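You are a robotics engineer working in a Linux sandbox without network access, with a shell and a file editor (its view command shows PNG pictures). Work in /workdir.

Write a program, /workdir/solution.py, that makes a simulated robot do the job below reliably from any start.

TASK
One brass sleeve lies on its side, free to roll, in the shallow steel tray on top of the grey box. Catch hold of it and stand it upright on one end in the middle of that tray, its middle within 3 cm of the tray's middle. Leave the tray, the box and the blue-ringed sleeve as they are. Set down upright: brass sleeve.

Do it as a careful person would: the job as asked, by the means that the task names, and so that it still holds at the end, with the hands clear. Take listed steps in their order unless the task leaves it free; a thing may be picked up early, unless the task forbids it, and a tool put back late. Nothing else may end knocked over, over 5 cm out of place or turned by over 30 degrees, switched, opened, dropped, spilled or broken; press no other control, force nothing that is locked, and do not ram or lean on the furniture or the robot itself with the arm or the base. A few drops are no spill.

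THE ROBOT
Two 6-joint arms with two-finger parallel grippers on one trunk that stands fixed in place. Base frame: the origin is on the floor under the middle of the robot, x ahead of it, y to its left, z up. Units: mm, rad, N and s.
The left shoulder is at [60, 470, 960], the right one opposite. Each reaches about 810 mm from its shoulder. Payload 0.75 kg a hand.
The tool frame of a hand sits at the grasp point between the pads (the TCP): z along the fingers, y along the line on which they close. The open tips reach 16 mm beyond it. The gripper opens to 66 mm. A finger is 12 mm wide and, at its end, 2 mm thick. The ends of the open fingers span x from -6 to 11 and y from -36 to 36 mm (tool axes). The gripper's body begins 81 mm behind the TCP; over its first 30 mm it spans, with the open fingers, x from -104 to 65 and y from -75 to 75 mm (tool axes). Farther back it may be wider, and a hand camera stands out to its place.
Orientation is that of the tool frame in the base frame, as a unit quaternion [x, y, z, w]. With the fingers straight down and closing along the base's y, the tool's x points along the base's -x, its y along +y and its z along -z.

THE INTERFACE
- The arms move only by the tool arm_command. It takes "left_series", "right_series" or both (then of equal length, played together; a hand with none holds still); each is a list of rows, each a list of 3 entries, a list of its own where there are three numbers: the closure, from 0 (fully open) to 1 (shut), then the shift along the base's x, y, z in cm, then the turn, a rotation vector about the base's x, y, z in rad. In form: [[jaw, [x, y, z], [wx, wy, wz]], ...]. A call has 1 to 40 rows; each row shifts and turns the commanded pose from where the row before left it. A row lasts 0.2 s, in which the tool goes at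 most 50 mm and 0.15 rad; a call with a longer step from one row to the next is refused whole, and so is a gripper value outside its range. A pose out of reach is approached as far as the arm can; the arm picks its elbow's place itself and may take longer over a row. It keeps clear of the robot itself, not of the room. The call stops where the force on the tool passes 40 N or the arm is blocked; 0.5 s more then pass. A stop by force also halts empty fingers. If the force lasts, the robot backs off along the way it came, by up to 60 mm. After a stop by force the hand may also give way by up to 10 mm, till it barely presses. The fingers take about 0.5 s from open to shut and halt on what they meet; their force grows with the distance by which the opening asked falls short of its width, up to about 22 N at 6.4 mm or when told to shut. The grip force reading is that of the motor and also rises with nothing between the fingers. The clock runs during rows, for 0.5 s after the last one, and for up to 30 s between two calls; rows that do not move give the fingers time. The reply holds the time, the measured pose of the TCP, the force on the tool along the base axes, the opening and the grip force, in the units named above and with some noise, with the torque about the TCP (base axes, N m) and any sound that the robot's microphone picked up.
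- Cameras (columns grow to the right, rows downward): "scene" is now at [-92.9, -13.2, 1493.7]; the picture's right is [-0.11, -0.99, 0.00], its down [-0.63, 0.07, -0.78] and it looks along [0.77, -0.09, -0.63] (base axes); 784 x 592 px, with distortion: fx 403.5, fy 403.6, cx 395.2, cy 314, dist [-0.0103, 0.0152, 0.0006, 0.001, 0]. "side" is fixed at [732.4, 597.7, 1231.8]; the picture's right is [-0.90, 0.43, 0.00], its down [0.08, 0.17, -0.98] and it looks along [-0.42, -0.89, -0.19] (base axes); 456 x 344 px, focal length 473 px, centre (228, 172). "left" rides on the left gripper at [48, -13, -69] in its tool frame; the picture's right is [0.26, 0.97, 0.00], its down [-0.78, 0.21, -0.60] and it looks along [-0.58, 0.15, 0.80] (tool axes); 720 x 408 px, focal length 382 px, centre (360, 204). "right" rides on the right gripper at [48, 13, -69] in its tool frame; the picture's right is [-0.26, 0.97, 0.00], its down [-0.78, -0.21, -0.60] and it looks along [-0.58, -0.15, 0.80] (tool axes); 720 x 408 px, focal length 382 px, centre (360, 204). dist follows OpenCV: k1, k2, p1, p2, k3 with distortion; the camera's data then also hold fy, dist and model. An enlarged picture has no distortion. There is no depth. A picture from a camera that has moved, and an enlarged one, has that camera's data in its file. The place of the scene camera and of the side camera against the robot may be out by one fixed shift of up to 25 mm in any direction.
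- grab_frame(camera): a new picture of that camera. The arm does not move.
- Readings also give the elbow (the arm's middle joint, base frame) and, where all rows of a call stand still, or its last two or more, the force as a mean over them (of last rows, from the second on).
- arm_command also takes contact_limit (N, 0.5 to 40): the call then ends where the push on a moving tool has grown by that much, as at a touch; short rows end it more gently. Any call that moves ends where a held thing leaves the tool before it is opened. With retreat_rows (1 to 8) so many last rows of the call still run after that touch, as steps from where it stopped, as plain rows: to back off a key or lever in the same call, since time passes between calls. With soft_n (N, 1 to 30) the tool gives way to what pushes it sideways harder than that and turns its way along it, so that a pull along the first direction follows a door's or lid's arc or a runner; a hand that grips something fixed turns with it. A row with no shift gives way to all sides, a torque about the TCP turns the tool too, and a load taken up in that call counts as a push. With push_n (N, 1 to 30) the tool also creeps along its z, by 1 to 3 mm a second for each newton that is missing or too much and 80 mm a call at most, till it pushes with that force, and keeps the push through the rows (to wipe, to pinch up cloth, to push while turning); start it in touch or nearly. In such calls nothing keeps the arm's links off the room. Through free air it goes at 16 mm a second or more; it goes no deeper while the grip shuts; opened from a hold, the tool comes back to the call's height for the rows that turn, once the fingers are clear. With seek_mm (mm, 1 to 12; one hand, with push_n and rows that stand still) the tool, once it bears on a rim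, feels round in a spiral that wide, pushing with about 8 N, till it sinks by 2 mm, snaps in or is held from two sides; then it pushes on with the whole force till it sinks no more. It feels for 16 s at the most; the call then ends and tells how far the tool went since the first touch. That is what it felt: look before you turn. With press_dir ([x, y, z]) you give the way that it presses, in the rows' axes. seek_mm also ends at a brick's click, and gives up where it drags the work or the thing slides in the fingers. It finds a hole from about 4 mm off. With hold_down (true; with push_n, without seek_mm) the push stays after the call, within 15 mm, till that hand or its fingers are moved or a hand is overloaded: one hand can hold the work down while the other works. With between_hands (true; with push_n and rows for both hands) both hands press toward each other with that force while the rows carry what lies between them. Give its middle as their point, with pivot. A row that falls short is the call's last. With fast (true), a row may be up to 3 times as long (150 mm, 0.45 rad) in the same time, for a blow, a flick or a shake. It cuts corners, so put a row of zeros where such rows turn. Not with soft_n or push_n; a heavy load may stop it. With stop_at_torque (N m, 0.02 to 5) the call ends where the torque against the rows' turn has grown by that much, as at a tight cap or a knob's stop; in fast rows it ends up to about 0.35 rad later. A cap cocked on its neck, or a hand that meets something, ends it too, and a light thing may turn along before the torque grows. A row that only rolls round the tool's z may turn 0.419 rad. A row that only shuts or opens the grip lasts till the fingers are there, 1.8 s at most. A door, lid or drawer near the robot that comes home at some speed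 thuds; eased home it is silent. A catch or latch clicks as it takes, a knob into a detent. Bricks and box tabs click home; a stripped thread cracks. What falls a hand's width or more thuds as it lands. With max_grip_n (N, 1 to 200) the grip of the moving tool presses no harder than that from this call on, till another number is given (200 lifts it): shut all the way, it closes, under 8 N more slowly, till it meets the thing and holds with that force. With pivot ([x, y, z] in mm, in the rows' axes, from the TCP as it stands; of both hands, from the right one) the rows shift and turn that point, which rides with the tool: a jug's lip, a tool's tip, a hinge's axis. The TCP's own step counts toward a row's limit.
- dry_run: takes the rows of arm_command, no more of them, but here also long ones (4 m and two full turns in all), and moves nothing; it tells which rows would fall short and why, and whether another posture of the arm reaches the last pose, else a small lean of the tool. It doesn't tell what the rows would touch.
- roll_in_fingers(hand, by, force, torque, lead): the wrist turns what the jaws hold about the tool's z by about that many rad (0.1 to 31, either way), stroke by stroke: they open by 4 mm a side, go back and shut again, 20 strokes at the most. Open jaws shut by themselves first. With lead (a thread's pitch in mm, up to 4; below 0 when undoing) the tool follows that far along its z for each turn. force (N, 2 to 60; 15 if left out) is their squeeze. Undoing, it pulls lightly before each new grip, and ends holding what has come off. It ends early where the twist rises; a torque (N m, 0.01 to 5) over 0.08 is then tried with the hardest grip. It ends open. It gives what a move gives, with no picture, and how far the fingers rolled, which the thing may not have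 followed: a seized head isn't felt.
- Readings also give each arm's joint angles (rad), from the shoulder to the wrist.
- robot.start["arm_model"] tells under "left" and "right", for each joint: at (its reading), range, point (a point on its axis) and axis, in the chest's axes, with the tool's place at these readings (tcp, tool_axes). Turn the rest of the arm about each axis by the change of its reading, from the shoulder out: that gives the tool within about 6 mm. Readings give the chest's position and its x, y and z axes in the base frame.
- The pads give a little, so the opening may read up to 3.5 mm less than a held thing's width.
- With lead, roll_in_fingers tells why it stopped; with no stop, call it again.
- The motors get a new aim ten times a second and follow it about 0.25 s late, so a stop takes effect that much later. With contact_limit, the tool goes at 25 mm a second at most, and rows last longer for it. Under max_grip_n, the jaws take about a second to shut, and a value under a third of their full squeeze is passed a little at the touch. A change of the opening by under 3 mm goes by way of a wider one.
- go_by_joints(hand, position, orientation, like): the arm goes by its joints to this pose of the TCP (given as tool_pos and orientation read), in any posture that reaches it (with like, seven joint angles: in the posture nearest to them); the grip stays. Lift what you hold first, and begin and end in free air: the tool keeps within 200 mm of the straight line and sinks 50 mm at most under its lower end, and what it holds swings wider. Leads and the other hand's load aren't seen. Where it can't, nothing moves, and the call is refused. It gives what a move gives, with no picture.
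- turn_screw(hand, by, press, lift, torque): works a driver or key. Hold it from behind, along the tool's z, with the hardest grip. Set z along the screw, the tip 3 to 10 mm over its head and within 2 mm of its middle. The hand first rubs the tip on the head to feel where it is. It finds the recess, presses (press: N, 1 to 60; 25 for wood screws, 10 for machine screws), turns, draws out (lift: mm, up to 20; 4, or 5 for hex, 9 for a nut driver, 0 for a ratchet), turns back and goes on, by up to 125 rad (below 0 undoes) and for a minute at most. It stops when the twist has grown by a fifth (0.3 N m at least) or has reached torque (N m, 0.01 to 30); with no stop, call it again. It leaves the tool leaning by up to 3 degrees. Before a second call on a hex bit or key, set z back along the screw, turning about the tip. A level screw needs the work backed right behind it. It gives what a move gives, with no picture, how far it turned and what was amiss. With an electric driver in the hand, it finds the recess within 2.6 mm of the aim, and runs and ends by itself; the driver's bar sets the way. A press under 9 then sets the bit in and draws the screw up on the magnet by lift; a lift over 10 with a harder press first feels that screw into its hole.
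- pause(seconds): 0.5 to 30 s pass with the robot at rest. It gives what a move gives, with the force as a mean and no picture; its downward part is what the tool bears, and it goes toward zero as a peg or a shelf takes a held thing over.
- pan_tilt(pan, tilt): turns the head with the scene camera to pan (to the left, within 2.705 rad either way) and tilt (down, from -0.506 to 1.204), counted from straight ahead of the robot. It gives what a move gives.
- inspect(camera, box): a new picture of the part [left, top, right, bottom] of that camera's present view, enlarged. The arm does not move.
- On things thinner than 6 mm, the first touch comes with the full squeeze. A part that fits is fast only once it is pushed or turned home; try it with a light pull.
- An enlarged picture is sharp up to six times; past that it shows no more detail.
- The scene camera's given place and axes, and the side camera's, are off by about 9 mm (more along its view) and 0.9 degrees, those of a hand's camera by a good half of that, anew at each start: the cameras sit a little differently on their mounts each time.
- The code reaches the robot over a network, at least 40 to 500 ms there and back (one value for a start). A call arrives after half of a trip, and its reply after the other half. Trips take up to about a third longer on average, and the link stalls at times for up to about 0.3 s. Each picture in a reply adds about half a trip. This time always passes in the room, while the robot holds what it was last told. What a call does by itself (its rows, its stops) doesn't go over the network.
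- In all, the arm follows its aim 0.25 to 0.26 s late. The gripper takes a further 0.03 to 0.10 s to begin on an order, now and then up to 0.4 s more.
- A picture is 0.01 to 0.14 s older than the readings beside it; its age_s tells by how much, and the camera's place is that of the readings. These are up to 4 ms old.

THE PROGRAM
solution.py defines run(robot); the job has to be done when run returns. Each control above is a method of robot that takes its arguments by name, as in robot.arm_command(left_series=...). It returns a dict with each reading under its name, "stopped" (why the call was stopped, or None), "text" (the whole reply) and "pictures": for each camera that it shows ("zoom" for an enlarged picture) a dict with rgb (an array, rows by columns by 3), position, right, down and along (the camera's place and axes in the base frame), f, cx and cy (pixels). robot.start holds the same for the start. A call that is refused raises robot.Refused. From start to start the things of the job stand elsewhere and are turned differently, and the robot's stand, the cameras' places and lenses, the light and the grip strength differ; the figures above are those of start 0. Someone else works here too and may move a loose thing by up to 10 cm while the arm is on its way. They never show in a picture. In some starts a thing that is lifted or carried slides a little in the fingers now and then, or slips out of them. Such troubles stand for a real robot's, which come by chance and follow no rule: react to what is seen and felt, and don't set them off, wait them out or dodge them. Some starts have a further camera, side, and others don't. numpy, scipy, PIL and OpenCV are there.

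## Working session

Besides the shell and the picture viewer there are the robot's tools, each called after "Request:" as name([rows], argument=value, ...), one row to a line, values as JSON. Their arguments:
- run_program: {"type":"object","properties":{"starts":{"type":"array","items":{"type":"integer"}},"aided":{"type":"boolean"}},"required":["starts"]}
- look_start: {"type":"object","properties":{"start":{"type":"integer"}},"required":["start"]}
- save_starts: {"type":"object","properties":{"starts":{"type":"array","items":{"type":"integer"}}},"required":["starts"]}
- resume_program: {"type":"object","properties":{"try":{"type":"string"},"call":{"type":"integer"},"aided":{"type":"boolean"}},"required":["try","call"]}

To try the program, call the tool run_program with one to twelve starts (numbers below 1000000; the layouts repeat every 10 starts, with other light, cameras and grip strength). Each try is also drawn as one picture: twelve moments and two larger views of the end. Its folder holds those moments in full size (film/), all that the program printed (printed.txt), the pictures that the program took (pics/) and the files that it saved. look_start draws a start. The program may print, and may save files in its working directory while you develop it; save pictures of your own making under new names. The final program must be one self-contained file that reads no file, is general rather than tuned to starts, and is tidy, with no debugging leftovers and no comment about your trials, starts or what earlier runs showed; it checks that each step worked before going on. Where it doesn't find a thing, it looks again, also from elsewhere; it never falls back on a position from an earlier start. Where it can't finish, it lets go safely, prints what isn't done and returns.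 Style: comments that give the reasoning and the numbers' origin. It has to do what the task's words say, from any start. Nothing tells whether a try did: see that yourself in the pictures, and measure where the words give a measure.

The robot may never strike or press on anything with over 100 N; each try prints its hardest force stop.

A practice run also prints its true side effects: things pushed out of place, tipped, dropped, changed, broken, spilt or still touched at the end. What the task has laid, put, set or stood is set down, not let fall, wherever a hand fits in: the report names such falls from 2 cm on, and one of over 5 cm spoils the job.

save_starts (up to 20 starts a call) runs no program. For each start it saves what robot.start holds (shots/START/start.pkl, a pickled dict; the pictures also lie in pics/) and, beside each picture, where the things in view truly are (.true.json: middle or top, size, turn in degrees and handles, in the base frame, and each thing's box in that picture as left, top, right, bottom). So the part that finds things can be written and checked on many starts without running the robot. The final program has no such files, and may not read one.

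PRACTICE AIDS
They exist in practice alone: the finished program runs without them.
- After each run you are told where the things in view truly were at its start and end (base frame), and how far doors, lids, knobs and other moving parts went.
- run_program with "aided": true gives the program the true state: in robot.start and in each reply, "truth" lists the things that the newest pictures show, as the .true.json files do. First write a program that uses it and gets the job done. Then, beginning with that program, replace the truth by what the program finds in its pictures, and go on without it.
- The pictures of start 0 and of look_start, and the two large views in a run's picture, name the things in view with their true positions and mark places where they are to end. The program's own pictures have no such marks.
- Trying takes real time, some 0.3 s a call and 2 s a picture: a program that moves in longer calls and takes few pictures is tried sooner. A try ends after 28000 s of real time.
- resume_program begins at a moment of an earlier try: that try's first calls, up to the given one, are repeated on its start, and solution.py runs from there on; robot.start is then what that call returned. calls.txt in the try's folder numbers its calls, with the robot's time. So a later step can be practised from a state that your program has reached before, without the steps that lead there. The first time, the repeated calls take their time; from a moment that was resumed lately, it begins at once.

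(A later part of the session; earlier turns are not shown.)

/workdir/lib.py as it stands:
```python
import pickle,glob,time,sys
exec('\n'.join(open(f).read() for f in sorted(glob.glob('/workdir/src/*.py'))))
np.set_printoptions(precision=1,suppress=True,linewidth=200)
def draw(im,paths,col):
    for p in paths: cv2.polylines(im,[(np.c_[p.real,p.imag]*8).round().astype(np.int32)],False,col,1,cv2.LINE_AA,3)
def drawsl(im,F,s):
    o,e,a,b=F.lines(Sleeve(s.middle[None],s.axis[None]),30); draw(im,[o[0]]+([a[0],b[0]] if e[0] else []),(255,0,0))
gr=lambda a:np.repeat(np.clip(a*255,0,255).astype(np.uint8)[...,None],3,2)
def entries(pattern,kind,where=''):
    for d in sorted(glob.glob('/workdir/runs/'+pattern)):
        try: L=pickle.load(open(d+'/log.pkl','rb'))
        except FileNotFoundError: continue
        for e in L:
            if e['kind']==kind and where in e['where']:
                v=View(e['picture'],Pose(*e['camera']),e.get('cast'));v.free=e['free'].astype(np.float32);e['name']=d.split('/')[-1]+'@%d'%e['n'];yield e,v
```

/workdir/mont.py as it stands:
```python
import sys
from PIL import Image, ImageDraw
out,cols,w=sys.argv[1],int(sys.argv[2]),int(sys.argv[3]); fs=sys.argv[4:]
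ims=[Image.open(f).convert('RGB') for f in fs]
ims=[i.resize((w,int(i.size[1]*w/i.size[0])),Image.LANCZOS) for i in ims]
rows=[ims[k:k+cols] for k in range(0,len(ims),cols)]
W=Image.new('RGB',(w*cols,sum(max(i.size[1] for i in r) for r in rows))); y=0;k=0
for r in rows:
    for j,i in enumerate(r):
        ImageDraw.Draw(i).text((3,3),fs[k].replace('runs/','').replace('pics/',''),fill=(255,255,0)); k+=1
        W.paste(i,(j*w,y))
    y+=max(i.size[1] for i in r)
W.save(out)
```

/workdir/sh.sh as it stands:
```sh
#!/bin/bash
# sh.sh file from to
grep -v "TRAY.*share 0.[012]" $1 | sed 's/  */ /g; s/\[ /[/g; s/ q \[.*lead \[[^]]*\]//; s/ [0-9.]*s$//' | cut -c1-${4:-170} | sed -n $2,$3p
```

Request:
run_program(starts=[34,35,36,38,39,29,22,10], aided=true)

```text
start 34: the program ran to its end; ended at 297 s after 151 calls; force stops 2, the hardest at 40 N; side effects: none; picture: runs/015_start34/film.png
truly, at the start (base frame, mm): brass sleeve middle [490.0, 0.0, 1010.0], turned -90.0 degrees; blank tray top [545.0, 0.0, 983.0], turned -90.0 degrees; steel tray middle [545.0, 0.0, 990.0], turned -90.0 degrees; box lid middle [545.0, 0.0, 967.0], turned 0.0 degrees; shipping box middle [545.0, 0.0, 911.0], turned 0.0 degrees
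truly, at the end (base frame, mm): brass sleeve middle [537.0, 5.0, 1017.0], turned 35.0 degrees; blank tray top [545.0, 0.0, 983.0], turned -90.0 degrees; steel tray middle [545.0, 0.0, 990.0], turned -90.0 degrees; box lid middle [545.0, 0.0, 967.0], turned 0.0 degrees
truly, parts that move: parts scale tare button slides from 0 (shut) to 2 (open) mm: -0 at the start, -0 to -0 on the way, -0 at the end; slide back button slides from 0 (shut) to 4 (open) mm: -0 at the start, -0 to -0 on the way, -0 at the end; slide out button slides from 0 (shut) to 4 (open) mm: -0 at the start, -0 to -0 on the way, -0 at the end; cycle start button slides from 0 (shut) to 4 (open) mm: -0 at the start, -0 to -0 on the way, -0 at the end; ram back button slides from 0 (shut) to 4 (open) mm: -0 at the start, -0 to -0 on the way, -0 at the end; clamp button slides from 0 (shut) to 4 (open) mm: -0 at the start, -0 to -0 on the way, -0 at the end
1062.6] err [-84.1   5.9  79.6] turn [0.3 0.4 1. ] share 0.38 1.3s
    @148 TRAY [531.   23.  998.6] err [-14.   23.   15.6] turn [0.4 0.7 1.1] share 0.47 1.1s
    @148 TRAY [531.1  23.  998.6] err [-13.9  23.   15.6] turn [0.4 0.7 1.1] share 0.47 1.2s
    @148 IN_TRAY [ 524.1   27.  1032.2] tilt 1 yaw -33 rel [-7.2  4.4 33.5] relerr [ 0.8 -0.6 -0.5] share 0.48 TRUE [-8.  5. 34.] tilt 0 err [-12.9  22.   15.2] 0.8s
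The sleeve stands 8 mm from the tray's middle.
Done.
END [-8.  5. 34.] tilt 0.0

start 35: the program ran to its end; ended at 179 s after 100 calls; force stops 1, the hardest at 40 N; side effects: none; picture: runs/015_start35/film.png
truly, at the start (base frame, mm): brass sleeve middle [515.0, 33.0, 1010.0], turned -90.0 degrees; blank tray top [570.0, 33.0, 983.0], turned -90.0 degrees; steel tray middle [570.0, 33.0, 990.0], turned -90.0 degrees; box lid middle [570.0, 33.0, 967.0], turned 0.0 degrees; shipping box middle [570.0, 33.0, 911.0], turned 0.0 degrees
truly, at the end (base frame, mm): brass sleeve middle [577.0, 38.0, 1017.0], turned 28.0 degrees; blank tray top [570.0, 33.0, 983.0], turned -90.0 degrees; steel tray middle [570.0, 33.0, 990.0], turned -90.0 degrees; box lid middle [570.0, 33.0, 967.0], turned 0.0 degrees
truly, parts that move: parts scale tare button slides from 0 (shut) to 2 (open) mm: -0 at the start, -0 to -0 on the way, -0 at the end; slide back button slides from 0 (shut) to 4 (open) mm: -0 at the start, -0 to -0 on the way, -0 at the end; slide out button slides from 0 (shut) to 4 (open) mm: -0 at the start, -0 to -0 on the way, -0 at the end
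710 -0.284 1.557 -0.028 1.792 0.770] lead [ 0  0 -6  2  5  9] F14 o 65.9 
    @98 TRAY [566.7  42.9 974.3] err [-3.3  9.9 -8.7] turn [ 0.5 -0.1  0.2] share 0.52 1.6s
    @98 TRAY [566.7  42.9 974.3] err [-3.3  9.9 -8.7] turn [ 0.5 -0.1  0.2] share 0.52 1.3s
    @98 IN_TRAY [ 572.1   47.8 1007.8] tilt 1 yaw 83 rel [ 5.5  5.1 33.5] relerr [-1.5  0.1 -0.5] share 0.51 TRUE [ 7.  5. 34.] tilt 0 err [-4.9  9.8 -9.2] 1.1s
The sleeve stands 8 mm from the tray's middle.
Done.
END [ 7.  5. 34.] tilt 0.0

start 36: the program ran to its end; ended at 170 s after 92 calls; force stops 0; side effects: none; picture: runs/015_start36/film.png
truly, at the start (base frame, mm): brass sleeve middle [465.0, 63.0, 1010.0], turned -90.0 degrees; blank tray top [520.0, 63.0, 983.0], turned -90.0 degrees; steel tray middle [520.0, 63.0, 990.0], turned -90.0 degrees; box lid middle [520.0, 63.0, 967.0], turned 0.0 degrees; shipping box middle [520.0, 63.0, 911.0], turned 0.0 degrees
truly, at the end (base frame, mm): brass sleeve middle [521.0, 60.0, 1017.0], turned 75.0 degrees; blank tray top [520.0, 63.0, 983.0], turned -90.0 degrees; steel tray middle [520.0, 63.0, 990.0], turned -90.0 degrees; box lid middle [520.0, 63.0, 967.0], turned 0.0 degrees; shipping box middle [520.0, 63.0, 911.0], turned 0.0 degrees
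truly, parts that move: parts scale tare button slides from 0 (shut) to 2 (open) mm: -0 at the start, -0 to -0 on the way, -0 at the end; slide back button slides from 0 (shut) to 4 (open) mm: -0 at the start, -0 to -0 on the way, -0 at the end
.8 1017.7] err [-44.3 -15.2  34.7] turn [-0.2  0.3  0.4] share 0.36 1.2s
    @90 TRAY [547.1  71.  948.5] err [ 27.1   8.  -34.5] turn [0.1 0.2 0.7] share 0.62 1.2s
    @90 TRAY [547.4  71.1 948.2] err [ 27.4   8.1 -34.8] turn [0.1 0.1 0.7] share 0.62 0.9s
    @90 IN_TRAY [548.   68.3 981.7] tilt 0 yaw -37 rel [ 0.4 -2.7 33.5] relerr [-0.6  0.3 -0.5] share 0.54 TRUE [ 1. -3. 34.] tilt 0 err [ 27.    8.3 -35.3] 0.7s
The sleeve stands 3 mm from the tray's middle.
Done.
END [ 1. -3. 34.] tilt 0.0

start 38: the program ran to its end; ended at 266 s after 142 calls; force stops 1, the hardest at 40 N; side effects: none; picture: runs/015_start38/film.png
truly, at the start (base frame, mm): brass sleeve middle [515.0, 81.0, 1010.0], turned -90.0 degrees; blank tray top [570.0, 81.0, 983.0], turned -90.0 degrees; steel tray middle [570.0, 81.0, 990.0], turned -90.0 degrees; box lid middle [570.0, 81.0, 967.0], turned 0.0 degrees; shipping box middle [570.0, 81.0, 911.0], turned 0.0 degrees
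truly, at the end (base frame, mm): brass sleeve middle [567.0, 80.0, 1017.0], turned 79.0 degrees; blank tray top [570.0, 81.0, 983.0], turned -90.0 degrees; steel tray middle [570.0, 81.0, 990.0], turned -90.0 degrees; box lid middle [570.0, 81.0, 967.0], turned 0.0 degrees; shipping box middle [570.0, 81.0, 911.0], turned 0.0 degrees
truly, parts that move: parts scale tare button slides from 0 (shut) to 2 (open) mm: -0 at the start, -0 to -0 on the way, -0 at the end; slide back button slides from 0 (shut) to 4 (open) mm: -0 at the start, -0 to -0 on the way, -0 at the end; slide out button slides from 0 (shut) to 4 (open) mm: -0 at the start, -0 to -0 on the way, -0 at the end
0.040 1.866 0.726] lead [ -2 -31  68  18 -30  -3] F15 o 65.8 
    @138 TRAY [575.8  65.4 982.4] err [  5.8 -15.6  -0.6] turn [ 0.4 -0.6 -0.1] share 0.51 0.8s
    @138 TRAY [575.9  65.4 982.4] err [  5.9 -15.6  -0.6] turn [ 0.4 -0.6 -0.1] share 0.51 0.8s
    @138 IN_TRAY [ 571.7   64.2 1015.9] tilt 1 yaw 35 rel [-3.8 -0.9 33.5] relerr [-0.8  0.1 -0.5] share 0.50 TRUE [-3. -1. 34.] tilt 0 err [  4.7 -15.8  -1.1] 0.5s
The sleeve stands 4 mm from the tray's middle.
Done.
END [-3. -1. 34.] tilt 0.0

start 39: the program ran to its end; ended at 214 s after 95 calls; force stops 3, the hardest at 40 N; side effects: none; picture: runs/015_start39/film.png
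truly, at the start (base frame, mm): brass sleeve middle [515.0, 22.0, 1010.0], turned -90.0 degrees; blank tray top [570.0, 22.0, 983.0], turned -90.0 degrees; steel tray middle [570.0, 22.0, 990.0], turned -90.0 degrees; box lid middle [570.0, 22.0, 967.0], turned 0.0 degrees; shipping box middle [570.0, 22.0, 911.0], turned 0.0 degrees
truly, at the end (base frame, mm): brass sleeve middle [569.0, 26.0, 1017.0], turned 29.0 degrees; blank tray top [570.0, 22.0, 983.0], turned -90.0 degrees; steel tray middle [570.0, 22.0, 990.0], turned -90.0 degrees; box lid middle [570.0, 22.0, 967.0], turned 0.0 degrees
truly, parts that move: parts scale tare button slides from 0 (shut) to 2 (open) mm: -0 at the start, -0 to -0 on the way, -0 at the end; slide back button slides from 0 (shut) to 4 (open) mm: -0 at the start, -0 to -0 on the way, -0 at the end; slide out button slides from 0 (shut) to 4 (open) mm: -0 at the start, -0 to -0 on the way, -0 at the end
2.9 973.5] err [-1.1 -9.1 -9.5] turn [0.2 1.  0.1] share 0.47 1.2s
    @93 TRAY [584.9  15.9 961.2] err [ 14.9  -6.1 -21.8] turn [ 0.   0.1 -0.1] share 0.54 1.1s
    @93 TRAY [585.   15.9 961.1] err [ 15.   -6.1 -21.9] turn [ 0.   0.  -0.1] share 0.54 1.2s
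    @93 IN_TRAY [584.   19.6 994.7] tilt 0 yaw -27 rel [-0.9  3.7 33.5] relerr [ 0.1 -0.3 -0.5] share 0.55 TRUE [-1.  4. 34.] tilt 0 err [ 15.   -6.4 -22.3] 0.7s
The sleeve stands 4 mm from the tray's middle.
Done.
END [-1.  4. 34.] tilt 0.0

start 29: the program ran to its end; ended at 231 s after 129 calls; force stops 1, the hardest at 40 N; side effects: none; picture: runs/015_start29/film.png
truly, at the start (base frame, mm): brass sleeve middle [515.0, 22.0, 1010.0], turned -90.0 degrees; blank tray top [570.0, 22.0, 983.0], turned -90.0 degrees; steel tray middle [570.0, 22.0, 990.0], turned -90.0 degrees; box lid middle [570.0, 22.0, 967.0], turned 0.0 degrees; shipping box middle [570.0, 22.0, 911.0], turned 0.0 degrees
truly, at the end (base frame, mm): brass sleeve middle [565.0, 24.0, 1017.0], turned -8.0 degrees; blank tray top [568.0, 23.0, 983.0], turned -90.0 degrees; steel tray middle [568.0, 23.0, 990.0], turned -90.0 degrees; box lid middle [570.0, 22.0, 967.0], turned 0.0 degrees
truly, parts that move: parts scale tare button slides from 0 (shut) to 2 (open) mm: -0 at the start, -0 to -0 on the way, -0 at the end; slide back button slides from 0 (shut) to 4 (open) mm: -0 at the start, -0 to -0 on the way, -0 at the end; slide out button slides from 0 (shut) to 4 (open) mm: -0 at the start, -0 to -0 on the way, -0 at the end; ram back button slides from 0 (shut) to 4 (open) mm: -0 at the start, -0 to -0 on the way, -0 at the end
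19.3 987.4] err [ 3.  -3.7  4.4] turn [ 0.5 -0.9  0.1] share 0.51 1.5s
    @127 TRAY [571.1  19.3 987.3] err [ 3.1 -3.7  4.3] turn [ 0.5 -0.9  0.1] share 0.51 0.8s
    @127 TRAY [571.1  19.3 987.4] err [ 3.1 -3.7  4.4] turn [ 0.5 -0.9  0.1] share 0.51 1.0s
    @127 IN_TRAY [ 566.8   19.3 1020.8] tilt 1 yaw 31 rel [-3.8  0.3 33.5] relerr [-0.8 -0.7 -0.5] share 0.51 TRUE [-3.  1. 34.] tilt 0 err [ 1.8 -4.7  3.8] 0.8s
The sleeve stands 4 mm from the tray's middle.
Done.
END [-3.  1. 34.] tilt 0.0

start 22: the program ran to its end; ended at 184 s after 98 calls; force stops 4, the hardest at 40 N; side effects: none; picture: runs/015_start22/film.png
truly, at the start (base frame, mm): brass sleeve middle [465.0, 6.0, 1010.0], turned -90.0 degrees; blank tray top [520.0, 6.0, 983.0], turned -90.0 degrees; steel tray middle [520.0, 6.0, 990.0], turned -90.0 degrees; box lid middle [520.0, 6.0, 967.0], turned 0.0 degrees; shipping box middle [520.0, 6.0, 911.0], turned 0.0 degrees
truly, at the end (base frame, mm): brass sleeve middle [520.0, 6.0, 1017.0], turned 3.0 degrees; blank tray top [520.0, 6.0, 983.0], turned -90.0 degrees; steel tray middle [520.0, 6.0, 990.0], turned -90.0 degrees; box lid middle [520.0, 6.0, 967.0], turned 0.0 degrees
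truly, parts that move: parts scale tare button slides from 0 (shut) to 2 (open) mm: -0 at the start, -0 to -0 on the way, -0 at the end; slide back button slides from 0 (shut) to 4 (open) mm: -0 at the start, -0 to -0 on the way, -0 at the end
6] err [-56.9 -27.3  56.6] turn [-0.  -0.3  0.3] share 0.33 1.3s
    @95 TRAY [526.2  -9.6 978.8] err [  6.2 -15.6  -4.2] turn [ 0.  -0.   0.4] share 0.57 1.2s
    @95 TRAY [526.4  -9.6 978.7] err [  6.4 -15.6  -4.3] turn [ 0.  -0.   0.4] share 0.57 1.4s
    @95 IN_TRAY [ 525.    -9.6 1012.2] tilt 0 yaw 37 rel [-1.4  0.1 33.5] relerr [-1.4  0.1 -0.5] share 0.53 TRUE [ 0.  0. 34.] tilt 0 err [  5.  -15.6  -4.8] 0.8s
The sleeve stands 1 mm from the tray's middle.
Done.
END [ 0.  0. 34.] tilt 0.0

start 10: the program ran to its end; ended at 171 s after 104 calls; force stops 3, the hardest at 40 N; side effects: none; picture: runs/015_start10/film.png
truly, at the start (base frame, mm): brass sleeve middle [515.0, 19.0, 1010.0], turned -90.0 degrees; blank tray top [570.0, 19.0, 983.0], turned -90.0 degrees; steel tray middle [570.0, 19.0, 990.0], turned -90.0 degrees; box lid middle [570.0, 19.0, 967.0], turned 0.0 degrees; shipping box middle [570.0, 19.0, 911.0], turned 0.0 degrees
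truly, at the end (base frame, mm): brass sleeve middle [573.0, 21.0, 1017.0], turned 117.0 degrees; blank tray top [570.0, 19.0, 983.0], turned -90.0 degrees; steel tray middle [570.0, 19.0, 990.0], turned -90.0 degrees; box lid middle [570.0, 19.0, 967.0], turned 0.0 degrees
truly, parts that move: parts scale tare button slides from 0 (shut) to 2 (open) mm: -0 at the start, -0 to -0 on the way, -0 at the end; slide back button slides from 0 (shut) to 4 (open) mm: -0 at the start, -0 to -0 on the way, -0 at the end
5] err [ 16.4  20.1 -26.5] turn [ 0.9 -0.1  1. ] share 0.51 1.6s
    @103 TRAY [586.3  39.2 956.6] err [ 16.3  20.2 -26.4] turn [ 0.9 -0.1  1. ] share 0.51 1.4s
    @103 TRAY [586.4  39.2 956.5] err [ 16.4  20.2 -26.5] turn [ 0.9 -0.1  1. ] share 0.51 1.3s
    @103 IN_TRAY [590.3  40.7 990.1] tilt 1 yaw 86 rel [ 4.1  2.  33.5] relerr [ 1.1 -0.  -0.5] share 0.54 TRUE [ 3.  2. 34.] tilt 0 err [ 17.3  19.7 -26.9] 0.8s
The sleeve stands 5 mm from the tray's middle.
Done.
END [ 3.  2. 34.] tilt 0.0
```

```bash
cd /workdir && python summ.py 015
```

```text
015_start10 PRELUDE the left arm is blocked | PRELUDE ok | @[-42. 28. 34.]tilt 1 yaw 89 | left heading -80 slope 42 lean 0 clear 11.7 stretch 0.912 | H[-14.3 0.5 7.3]149 t10 | H[-13.9 -0. -7.3]121 t12 | @[3. 2. 34.]tilt 1 yaw 86 | Done. | END [3. 2. 34.] tilt 0.0 | min shares 0.51 0.51 0.55 0.34 0.18 looks 9
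015_start22 PRELUDE the right arm is blocked | PRELUDE ok | @[-26. -12. 27.]tilt 90 yaw -63 | left heading -63 slope 48 lean 0 clear 9.8 stretch 0.920 | H[7. 0.1 6.4]50 t90 | H[6.9 0.1 6.3]49 t3 | @[0. 0. 34.]tilt 0 yaw 37 | Done. | END [0. 0. 34.] tilt 0.0 | min shares 0.33 0.48 0.51 0.51 0.41 looks 5
015_start29 PRELUDE ok | @[4. -64. 27.]tilt 89 yaw 37 | right BELOW heading 37 slope 48 lean -9 clear 5.7 stretch 0.931 | @[-34. -5. 27.]tilt 89 yaw 15 | right heading 15 slope 51 lean 12 clear 4.1 stretch 0.958 | H[9.2 -0.3 5. ]51 t88 | H[27.4 0.1 -1.9]62 t6 | H[27.3 0. -1.8]61 t2 | @[-3. 1. 34.]tilt 1 yaw 31 | Done. | END [-3. 1. 34.] tilt 0.0 | min shares 0.43 0.48 0.58 0.42 0.54 looks 11
015_start34 PRELUDE ok | @[37. 20. 27.]tilt 90 yaw -48 | left heading -48 slope 48 lean -12 clear 4.5 stretch 0.940 | H[9.1 0.1 7.8]49 t90 | !75 turn_upright/carry stopped in row 3 (left hand): the force on the tool passed i | !78 turn_upright/carry stopped in row 7 (left hand): the force on the tool passed i | !81 turn_upright/carry stopped in row 7 (left hand): the held thing left the tool;  | Setback: slipped out of the fingers. | @[-5. 34. 34.]tilt 1 yaw 37 | left heading -82 slope 42 lean 0 clear 11.7 stretch 0.930 | H[-14.1 0.1 -2.1]164 t36 | H[-13.9 0. -2.4]164 t36 | @[-8. 5. 34.]tilt 1 yaw -33 | Done. | END [-8. 5. 34.] tilt 0.0 | min shares 0.30 0.44 0.63 0.33 0.26 looks 17
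015_start35 PRELUDE ok | @[19. 60. 27.]tilt 90 yaw -73 | left heading -73 slope 48 lean 0 clear 9.8 stretch 0.938 | H[6.1 0.2 7.4]44 t89 | H[5.9 0.2 7.4]47 t2 | @[7. 5. 34.]tilt 1 yaw 83 | Done. | END [7. 5. 34.] tilt 0.0 | min shares 0.49 0.38 0.63 0.50 0.50 looks 8
015_start36 PRELUDE ok | @[-55. -71. 34.]tilt 0 yaw 4 | left heading -88 slope 42 lean 0 clear 11.2 stretch 0.922 | H[-10.8 -0. 9.5]135 t2 | H[-10.4 -0.2 10.5]138 t2 | @[1. -3. 34.]tilt 0 yaw -37 | Done. | END [1. -3. 34.] tilt 0.0 | min shares 0.31 0.43 0.65 0.33 0.46 looks 5
015_start38 PRELUDE ok | @[35. 39. 27.]tilt 90 yaw -36 | left BELOW heading -36 slope 48 lean 0 clear 11.5 stretch 0.913 | !72 carry stopped in row 4 (left hand): the force on the tool passed i | @[-30. 3. 27.]tilt 89 yaw -2 | left heading -2 slope 48 lean 0 clear 9.8 stretch 0.930 | H[7.5 0.1 6.7]49 t90 | H[9.6 0.1 8.9]46 t2 | @[-3. -1. 34.]tilt 1 yaw 35 | Done. | END [-3. -1. 34.] tilt 0.0 | min shares 0.41 0.47 0.34 0.52 0.48 looks 11
015_start39 PRELUDE the left arm is blocked | PRELUDE ok | @[-14. 13. 27.]tilt 90 yaw -22 | left heading -22 slope 51 lean -6 clear 7.5 stretch 0.943 | H[8.7 0.4 9.1]50 t89 | H[9.1 0.5 9.1]49 t3 | @[-1. 4. 34.]tilt 0 yaw -27 | Done. | END [-1. 4. 34.] tilt 0.0 | min shares 0.34 0.53 0.60 0.54 0.42 looks 5
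```

```bash
cd /workdir && f(){ grep -v "TRAY\|NEAR" $1 | sed 's/  */ /g; s/\[ /[/g; s/turn_upright/tu/; s/(left hand.*//; s/(right hand.*//' | grep -A$2 "take/set_jaws" | cut -c1-190; }; f runs/015_start10/prelude.txt 16; echo; f runs/015_start39/prelude.txt 9; echo; f runs/015_start22/prelude.txt 9; echo;  f runs/015_start34/printed.txt 16 | head -17
```

```text
 20 36.6 l take/set_jaws [499.9 19.5 1002.3] miss [-0.1 0.2 -2. ] q [0.956 0.686 0.890 -0.586 1.124 -2.014] lead [-4 -15 34 -12 -48 14] F10 o 53.1 
 21 38.2 l lift/settle [504.4 20.6 1016.6] miss [-0.5 0.6 -17. ] q [0.946 0.707 0.799 -0.555 1.187 -2.080] lead [-4 -34 28 -16 -55 13] F14 o 53.1 
 22 39.4 l lift/settle [505.8 20.1 1035.1] miss [0.9 0.1 1.5] q [0.946 0.710 0.738 -0.552 1.223 -2.100] lead [-2 -37 39 -20 -60 21] F38 o 53.1 
 @23 IN_FINGERS [10. 0.4 5.4] tilt 81 yaw -1 swivel 39 share 0.54 TRUE [-50. 1. 59.] tilt 89 err [-3.1 -0. -4.2] 0.5s
 STAND [569.3 22.5 1048.6] heading -23 slope 43 tilt 8 stretch 0.966 0.0s
 24 42.1 l tu/carry [523.3 20.6 1038. ] miss [0.1 -0.1 -0.8] q [0.897 0.710 0.726 -0.464 1.154 -1.417] lead [2 -37 39 -34 -59 35] F9 o 53.1 
 25 44.0 l tu/carry [541.5 20.9 1036.5] miss [1. -0.4 -6.1] q [0.853 0.710 0.742 -0.398 1.059 -0.705] lead [6 -37 21 -42 -39 40] F8 o 53.1 
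 26 46.0 l tu/carry [559.6 22.4 1036.8] miss [1.7 0.4 -9.5] q [0.815 0.705 0.773 -0.356 0.951 0.024] lead [6 -32 -23 -24 2 25] F35 o 53.1 
 27 47.5 l tu/carry [566.9 22.5 1046.9] miss [-2.4 0.1 -1.9] q [0.792 0.702 0.756 -0.297 0.922 0.489] lead [3 -24 -42 -23 7 21] F24 o 53.1 
 @28 IN_FINGERS [10.6 0.3 5.5] tilt 9 yaw -15 swivel 55 share 0.49 TRUE [-7. 4. 51.] tilt 9 err [1. 0.9 1.4] 0.4s
 STAND [568.1 23.3 1049.4] heading -8 slope 35 tilt 0 stretch 0.958 0.1s
 29 49.8 l tu/carry [570.2 25. 1068.2] miss [2.1 1.7 18.7] q [0.869 0.703 0.773 -0.696 0.927 0.951] lead [8 -2 -38 -17 23 7] F10 o 53.1 
 30 51.0 l tu/carry/settle [566.4 23.5 1043.9] miss [-1.7 0.2 -5.6] q [0.873 0.705 0.834 -0.702 0.902 0.960] lead [6 -4 -47 -15 18 0] F15 o 53.1 
 31 51.9 l tu/carry/settle [566.4 23.4 1044. ] miss [-1.7 0.1 -5.5] q [0.873 0.705 0.834 -0.702 0.901 0.956] lead [3 -4 -60 -12 18 -4] F8 o 53.1 
 32 52.9 l tu/carry/settle [567.2 20.8 1054.1] miss [-0.8 -2.5 4.7] q [0.873 0.705 0.808 -0.693 0.902 0.946] lead [1 -4 -48 -18 18 2] F7 o 53.1 
 33 53.8 l tu/carry/settle [567.7 22.8 1045.3] miss [-0.4 -0.5 -4.1] q [0.871 0.705 0.833 -0.702 0.892 0.955] lead [1 -4 -60 -16 27 -1] F7 o 53.1 
 34 54.8 l tu/carry/settle [568.3 23.5 1050. ] miss [0.2 0.2 0.5] q [0.871 0.705 0.820 -0.703 0.902 0.951] lead [0 -4 -60 -12 26 0] F29 o 53.1 

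 25 56.9 l take/set_jaws [506.4 24.4 1008. ] miss [0.9 0.4 -2.6] q [0.951 0.660 0.939 -0.637 1.077 -1.951] lead [-1 -25 42 -20 -50 23] F14 o 53.7 
 26 58.9 l lift/settle [510.2 24.3 1027.3] miss [-1.2 -0.2 -12. ] q [0.942 0.675 0.843 -0.597 1.140 -2.026] lead [-3 -40 48 -30 -68 28] F31 o 53.7 
 27 60.5 l lift/settle [512. 24. 1035.8] miss [0.6 -0.4 -3.5] q [0.942 0.677 0.817 -0.602 1.152 -2.037] lead [-2 -42 40 -30 -59 33] F31 o 53.7 
 28 62.7 l [539.2 44.7 1009.7] miss [-6.5 -7.6 -26. ] q [0.812 0.665 0.871 -0.326 1.044 -2.484] lead [-54 -103 75 101 -121 -149] F19 o 53.7 stopped in row 7 
 29 64.5 l set_jaws [539.4 44.4 1009.3] miss [5. 1.2 17.3] q [0.812 0.667 0.869 -0.326 1.044 -2.484] lead [0 -2 2 0 0 0] F18 o 53.7 
 30 66.6 l [550.2 47.3 1006.8] miss [4.5 -5. -28.9] q [0.775 0.649 0.920 -0.257 0.948 -2.588] lead [-17 -87 26 32 -25 -45] F3 o 53.7 stopped in row 6 
 31 68.3 l set_jaws [550.7 47.8 1007.3] miss [4.9 2.4 18.5] q [0.773 0.649 0.918 -0.253 0.949 -2.590] lead [2 0 2 -4 -1 2] F11 o 53.7 
 32 70.6 l [551.1 50.7 1007.3] miss [5.4 -1.6 -28.4] q [0.759 0.637 0.937 -0.213 0.935 -2.637] lead [-1 -75 9 -12 -12 4] F13 o 53.6 stopped in row 6 
 33 72.4 l set_jaws [550.9 51. 1007.6] miss [4.2 2.6 18.2] q [0.759 0.637 0.935 -0.213 0.939 -2.639] lead [0 0 2 0 -4 2] F10 o 53.6 
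 34 74.4 l withdraw/set_down [553.8 50.6 1006.1] miss [2.9 -0.4 2.5] q [0.761 0.625 0.976 -0.243 0.880 -2.606] lead [-4 -30 12 -2 -13 3] F28 o 53.6 

 25 46.5 r take/set_jaws [454.8 -3.2 998.3] miss [0.8 -0.1 -0.3] q [1.044 0.681 0.897 -0.604 1.225 -1.906] lead [0 -9 30 -14 -42 22] F9 o 53.2 
 26 48.1 r lift/settle [459.2 -2.3 1013. ] miss [-0.6 1.1 -16.6] q [1.035 0.709 0.792 -0.576 1.293 -1.974] lead [-1 -37 37 -24 -56 23] F38 o 53.2 
 27 49.3 r lift/settle [459.4 -2.5 1028.1] miss [-0.4 0.8 -1.5] q [1.035 0.710 0.742 -0.572 1.328 -1.990] lead [0 -38 36 -32 -53 26] F39 o 53.2 
 28 51.4 r [474.6 -9.5 1012.8] miss [1.5 1.4 -15.3] q [0.976 0.714 0.757 -0.463 1.283 -1.286] lead [2 -64 38 -34 -52 27] F33 o 53.2 
 29 52.7 r [479.2 -11.9 1017.6] miss [-7.5 7.3 -10.5] q [0.953 0.698 0.764 -0.414 1.262 -0.998] lead [-31 -96 59 19 -81 451] F16 o 53.2 stopped in row 4 
 30 54.1 r set_jaws [479.4 -12.5 1017.6] miss [4.2 -1.7 31.4] q [0.953 0.698 0.764 -0.417 1.264 -1.004] lead [0 0 0 3 -2 6] F17 o 53.2 
 31 55.5 r [482.3 -12.6 1017.6] miss [-4.4 6.6 -10.4] q [0.951 0.689 0.787 -0.428 1.234 -0.829] lead [-29 -87 36 33 -53 282] F36 o 53.2 stopped in row 5 
 32 56.9 r set_jaws [482.4 -12.6 1017. ] miss [3.7 -1.1 30.8] q [0.951 0.691 0.785 -0.428 1.236 -0.829] lead [0 -2 2 0 -2 0] F34 o 53.2 
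 33 58.5 r [483.9 -11.6 1017.8] miss [-2.8 7.5 -10.2] q [0.948 0.675 0.817 -0.428 1.196 -0.689] lead [-26 -73 6 33 -15 142] F37 o 53.2 stopped in row 6 
 34 59.9 r set_jaws [484.2 -11.3 1019.3] miss [3.6 -0.8 33. ] q [0.948 0.675 0.813 -0.428 1.197 -0.689] lead [0 0 4 0 -1 0] F33 o 53.2 

 68 148.3 l take/set_jaws [573.1 31.7 1006.6] miss [1.8 0.2 0.1] q [0.620 0.778 0.716 0.358 0.995 2.899] lead [2 8 -14 22 -27 -15] F4 o 53.6 
 69 150.0 l lift/settle [570.6 30.6 1017.5] miss [2. 1.1 -20.3] q [0.628 0.799 0.630 0.323 1.072 2.950] lead [3 -6 -43 22 -15 -3] F14 o 53.6 
 70 151.4 l lift/settle [568.6 29.8 1044.5] miss [-0. 0.3 6.6] q [0.628 0.803 0.541 0.323 1.134 2.967] lead [3 -10 -15 28 -34 -15] F4 o 53.6 
 71 152.4 l lift/settle [567.8 27.6 1035.2] miss [-0.8 -1.9 -2.7] q [0.630 0.803 0.571 0.332 1.112 2.950] lead [0 -10 -24 24 -25 -8] F9 o 53.6 
 @72 IN_FINGERS [9.1 0.1 7.8] tilt 90 yaw -50 swivel 49 share 0.66 TRUE [31. 16. 57.] tilt 90 err [-0.4 2.5 -4.6] 0.5s
 STAND [547.6 6.5 1050.8] heading -74 slope 41 tilt 0 stretch 0.978 0.1s
 73 155.3 l tu/carry [565.1 23.3 1028.5] miss [1.3 -0. -9.9] q [0.630 0.801 0.602 0.367 1.089 2.215] lead [-1 -13 -48 30 -5 -8] F13 o 53.6 
 74 157.3 l tu/carry [560.3 17. 1026. ] miss [0.6 -2. -15.5] q [0.628 0.798 0.628 0.428 1.070 1.463] lead [-2 -18 -90 16 29 9] F35 o 53.6 
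 75 158.4 l tu/carry [559.2 17.2 1018.9] miss [3.5 2.4 -25.8] q [0.628 0.798 0.648 0.433 1.063 1.367] lead [-3 -27 -143 37 65 -613] F10 o 53.6 stopped in row 3 
 76 159.8 l tu/carry/set_jaws [559.4 17.2 1018.7] miss [3.8 -5.8 46.6] q [0.628 0.798 0.649 0.433 1.061 1.372] lead [0 0 -1 0 2 -5] F9 o 53.6 
 77 162.7 l tu/carry [556.4 12. 1089.8] miss [0.7 -2.8 45.2] q [0.620 0.852 0.351 0.468 1.213 0.796] lead [5 -81 154 2 -85 -42] F9 o 53.6 
 78 164.7 l tu/carry [552.8 12.7 1035.1] miss [1.2 2.1 -12.8] q [0.616 0.822 0.565 0.510 1.138 0.246] lead [15 -119 193 -13 -131 -278] F1 o 53.3 stopped in row 7 
 79 166.1 l tu/carry/set_jaws [552.8 12.7 1035.1] miss [-3.5 1.8 1.3] q [0.616 0.822 0.565 0.510 1.138 0.246] lead [0 0 0 0 0 0] F1 o 53.3 
 80 167.3 l tu/carry [543. 10.8 1035.3] miss [-8.7 0.2 -12.5] q [0.634 0.730 0.744 0.515 1.021 -0.023] lead [-3 -27 14 -18 -14 -9] F32 o 53.3 
 81 169.5 l tu/carry [549.8 11.9 1069.7] miss [2.2 5.5 18.8] q [0.613 0.775 0.569 0.543 1.119 -0.716] lead [10 -23 61 -25 -47 -19] F3 o 0.0 stopped in row 7 
 82 170.9 l tu/carry/set_jaws [549.8 11.9 1069.7] miss [2.3 4.9 11.8] q [0.613 0.775 0.569 0.543 1.119 -0.716] lead [0 0 0 0 0 0] F2 o 0.0 
 83 172.6 l withdraw [553.9 14.4 1090.1] miss [4.2 2.5 -4.6] q [0.613 0.778 0.503 0.510 1.136 -0.681] lead [0 -30 9 -3 -6 -2] F10 o 0.0 
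```

```bash
cd /workdir && ./sh.sh runs/015_start34/printed.txt 1 200 150 | awk '/GRIP/{n++} n==2' | cut -d' ' -f2- | sed 's/turn_upright/tu/' | grep "@\|jaws\|lift" | head -22; cd runs; ls 015_start34/fit_1* | tr '\n' ' '; ls 015_start10/fit_0[5-9]* | tr '\n' ' '
```

```text
@94 NEAR [544.9 39.9 999.7] tilt 5 yaw -25 tool [-113.3 33.8 205.8] drift [18.9 -16.7 -33.4] share 0.53 TRUE [-5. 34. 34.] tilt 0 err [4.9 5.9 -17.3]
@94 TRAY [554. 5.1 967.5] err [9. 5.1 -15.5] turn [-1.6 -4.1 0.7] share 0.30
@98 NEAR [536.3 38.2 1013.2] tilt 5 yaw -8 tool [-1.6 -3.9 65.9] drift [5. -7.4 24.5] share 0.33 TRUE [-5. 34. 34.] tilt 0 err [-3.7 4.2 -3.8]
@100 NEAR [530.9 34.7 996.4] tilt 6 yaw -85 tool [-42.4 11. 91.1] drift [-5.4 -3.4 -16.9] share 0.46 TRUE [-5. 34. 34.] tilt 0 err [-9.1 0.7 -20.6]
@102 NEAR [532.5 34.5 997.6] tilt 6 yaw -79 tool [-30. -0.1 77.3] drift [1.6 -0.2 1.2] share 0.40 TRUE [-5. 34. 34.] tilt 0 err [-7.5 0.5 -19.4]
@105 NEAR [535.3 35.9 1004.6] tilt 5 yaw -75 tool [-16.7 -1. 44.2] drift [2.8 1.3 7. ] share 0.38 TRUE [-5. 34. 34.] tilt 0 err [-4.7 1.9 -12.4]
@108 NEAR [535.4 37.6 1001.3] tilt 8 yaw 75 tool [-28.9 -1.3 50.6] drift [0.1 1.7 -3.3] share 0.38 TRUE [-5. 34. 34.] tilt 0 err [-4.6 3.6 -15.7]
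@111 NEAR [535.4 39. 1007.4] tilt 9 yaw -83 tool [-13.2 1.1 27.8] drift [0. 1.4 6.1] share 0.36 TRUE [-5. 34. 34.] tilt 0 err [-4.6 5. -9.6]
@114 NEAR [534. 37.7 1004.8] tilt 9 yaw -70 tool [-15.8 0.3 32.4] drift [-1.4 -1.4 -2.6] share 0.37 TRUE [-5. 34. 34.] tilt 0 err [-6. 3.7 -12.2]
@115 NEAR [532.3 35.7 1004.2] tilt 9 yaw -42 tool [-15. 2.2 34.1] drift [-1.6 -2. -0.6] share 0.37 TRUE [-5. 34. 34.] tilt 0 err [-7.7 1.7 -12.8]
@120 NEAR [536.1 31.3 998.4] tilt 3 yaw 18 tool [-10. -4.3 15.6] drift [3.8 -4.3 -5.8] share 0.51 TRUE [-8. 33. 34.] tilt 0 err [-0.9 -1.7 -18.6]
@125 NEAR [536.9 31. 1002.6] tilt 2 yaw 52 tool [-3.8 -0.4 4.9] drift [0.8 -0.3 4.2] share 0.46 TRUE [-8. 33. 34.] tilt 0 err [-0.1 -2. -14.4]
@127 NEAR [536.7 31.7 1001. ] tilt 2 yaw 70 tool [-9.8 0.9 9.8] drift [-0.2 0.7 -1.6] share 0.50 TRUE [-8. 33. 34.] tilt 0 err [-0.3 -1.3 -16. ]
253.7 l take/set_jaws [537.4 33.5 1015.2] miss [0.3 0.7 0.4] F7 o 53.0 
255.7 l lift/settle [538.8 29.1 1032.4] miss [1. 0.6 -7.3] F15 o 49.9 
256.7 l lift/settle [537.4 28.8 1038.9] miss [-0.4 0.3 -0.7] F29 o 49.9 
@131 IN_FINGERS [-14.1 0.1 -2.1] tilt 33 yaw -78 swivel 164 share 0.26 TRUE [-10. 36. 49.] tilt 36 err [0.6 3.5 -2.2]
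@133 IN_FINGERS [-13.9 0. -2.4] tilt 33 yaw -72 swivel 164 share 0.27 TRUE [-11. 20. 48.] tilt 36 err [0.1 3.5 -1.5]
272.8 l set_down/set_jaws [535.7 13.8 1032.9] miss [-0.7 -0.2 -0.1] F1 o 65.8 
@148 TRAY [460.9 5.9 1062.6] err [-84.1 5.9 79.6] turn [0.3 0.4 1. ] share 0.38
@148 TRAY [531. 23. 998.6] err [-14. 23. 15.6] turn [0.4 0.7 1.1] share 0.47
@148 TRAY [531.1 23. 998.6] err [-13.9 23. 15.6] turn [0.4 0.7 1.1] share 0.47
015_start34/fit_100.jpg 015_start34/fit_102.jpg 015_start34/fit_105.jpg 015_start34/fit_108.jpg 015_start34/fit_111.jpg 015_start34/fit_114.jpg 015_start34/fit_115.jpg 015_start34/fit_120.jpg 015_start34/fit_125.jpg 015_start34/fit_127.jpg 015_start34/fit_131.jpg 015_start34/fit_133.jpg 015_start34/fit_148.jpg 015_start34/fit_149.jpg 015_start34/fit_150.jpg 015_start34/fit_151.jpg 015_start10/fit_056.jpg 015_start10/fit_057.jpg 015_start10/fit_059.jpg 015_start10/fit_063.jpg 015_start10/fit_065.jpg 015_start10/fit_068.jpg 015_start10/fit_071.jpg 015_start10/fit_074.jpg 015_start10/fit_076.jpg 015_start10/fit_079.jpg 015_start10/fit_082.jpg 015_start10/fit_085.jpg 015_start10/fit_088.jpg 
```

```bash
cd /workdir/runs && python ../mont.py ../pics/m.png 3 480 015_start34/fit_{094,098,100,105,114,127,131}.jpg 015_start10/fit_{023,028,076,079,082}.jpg
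```

```text
(no output)
```

View /workdir/pics/m.png

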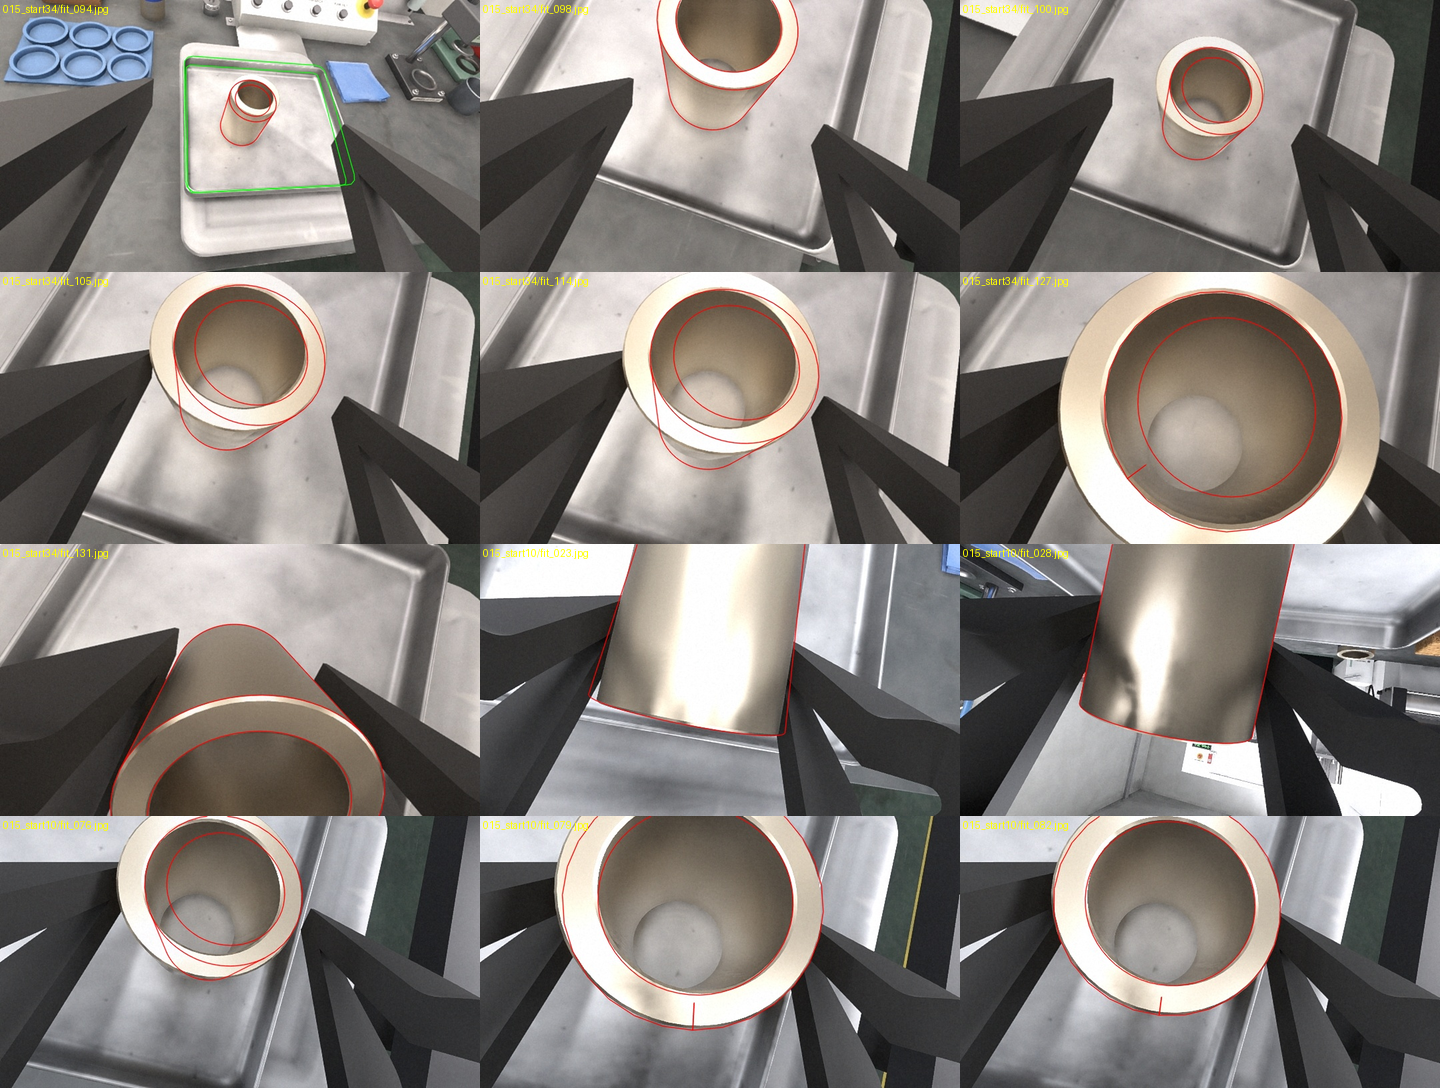

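```bash
cd /workdir && cat > t_col.py <<'E'
from lib import *
out=[]
for pat,kind,ns in(('015_start34','near',(100,127)),('015_start34','in_fingers',(131,)),('015_start10','in_fingers',(23,28,82))):
  for e,v in entries(pat,kind):
    if e['n'] in ns:
        b=v.colour.mean(axis=2)
        y2=v.yellow*np.interp(b,[25,70,170,240],[0.3,1,1,2.2])
        out.append(np.hstack([np.array(e['picture']['rgb']),gr(v.yellow/0.22),gr(y2/0.18)]))
cv2.imwrite('pics/wb.png',cv2.resize(np.vstack(out),None,fx=0.5,fy=0.5,interpolation=cv2.INTER_AREA)[...,::-1])
E
python t_col.py
```

```text
(no output)
```

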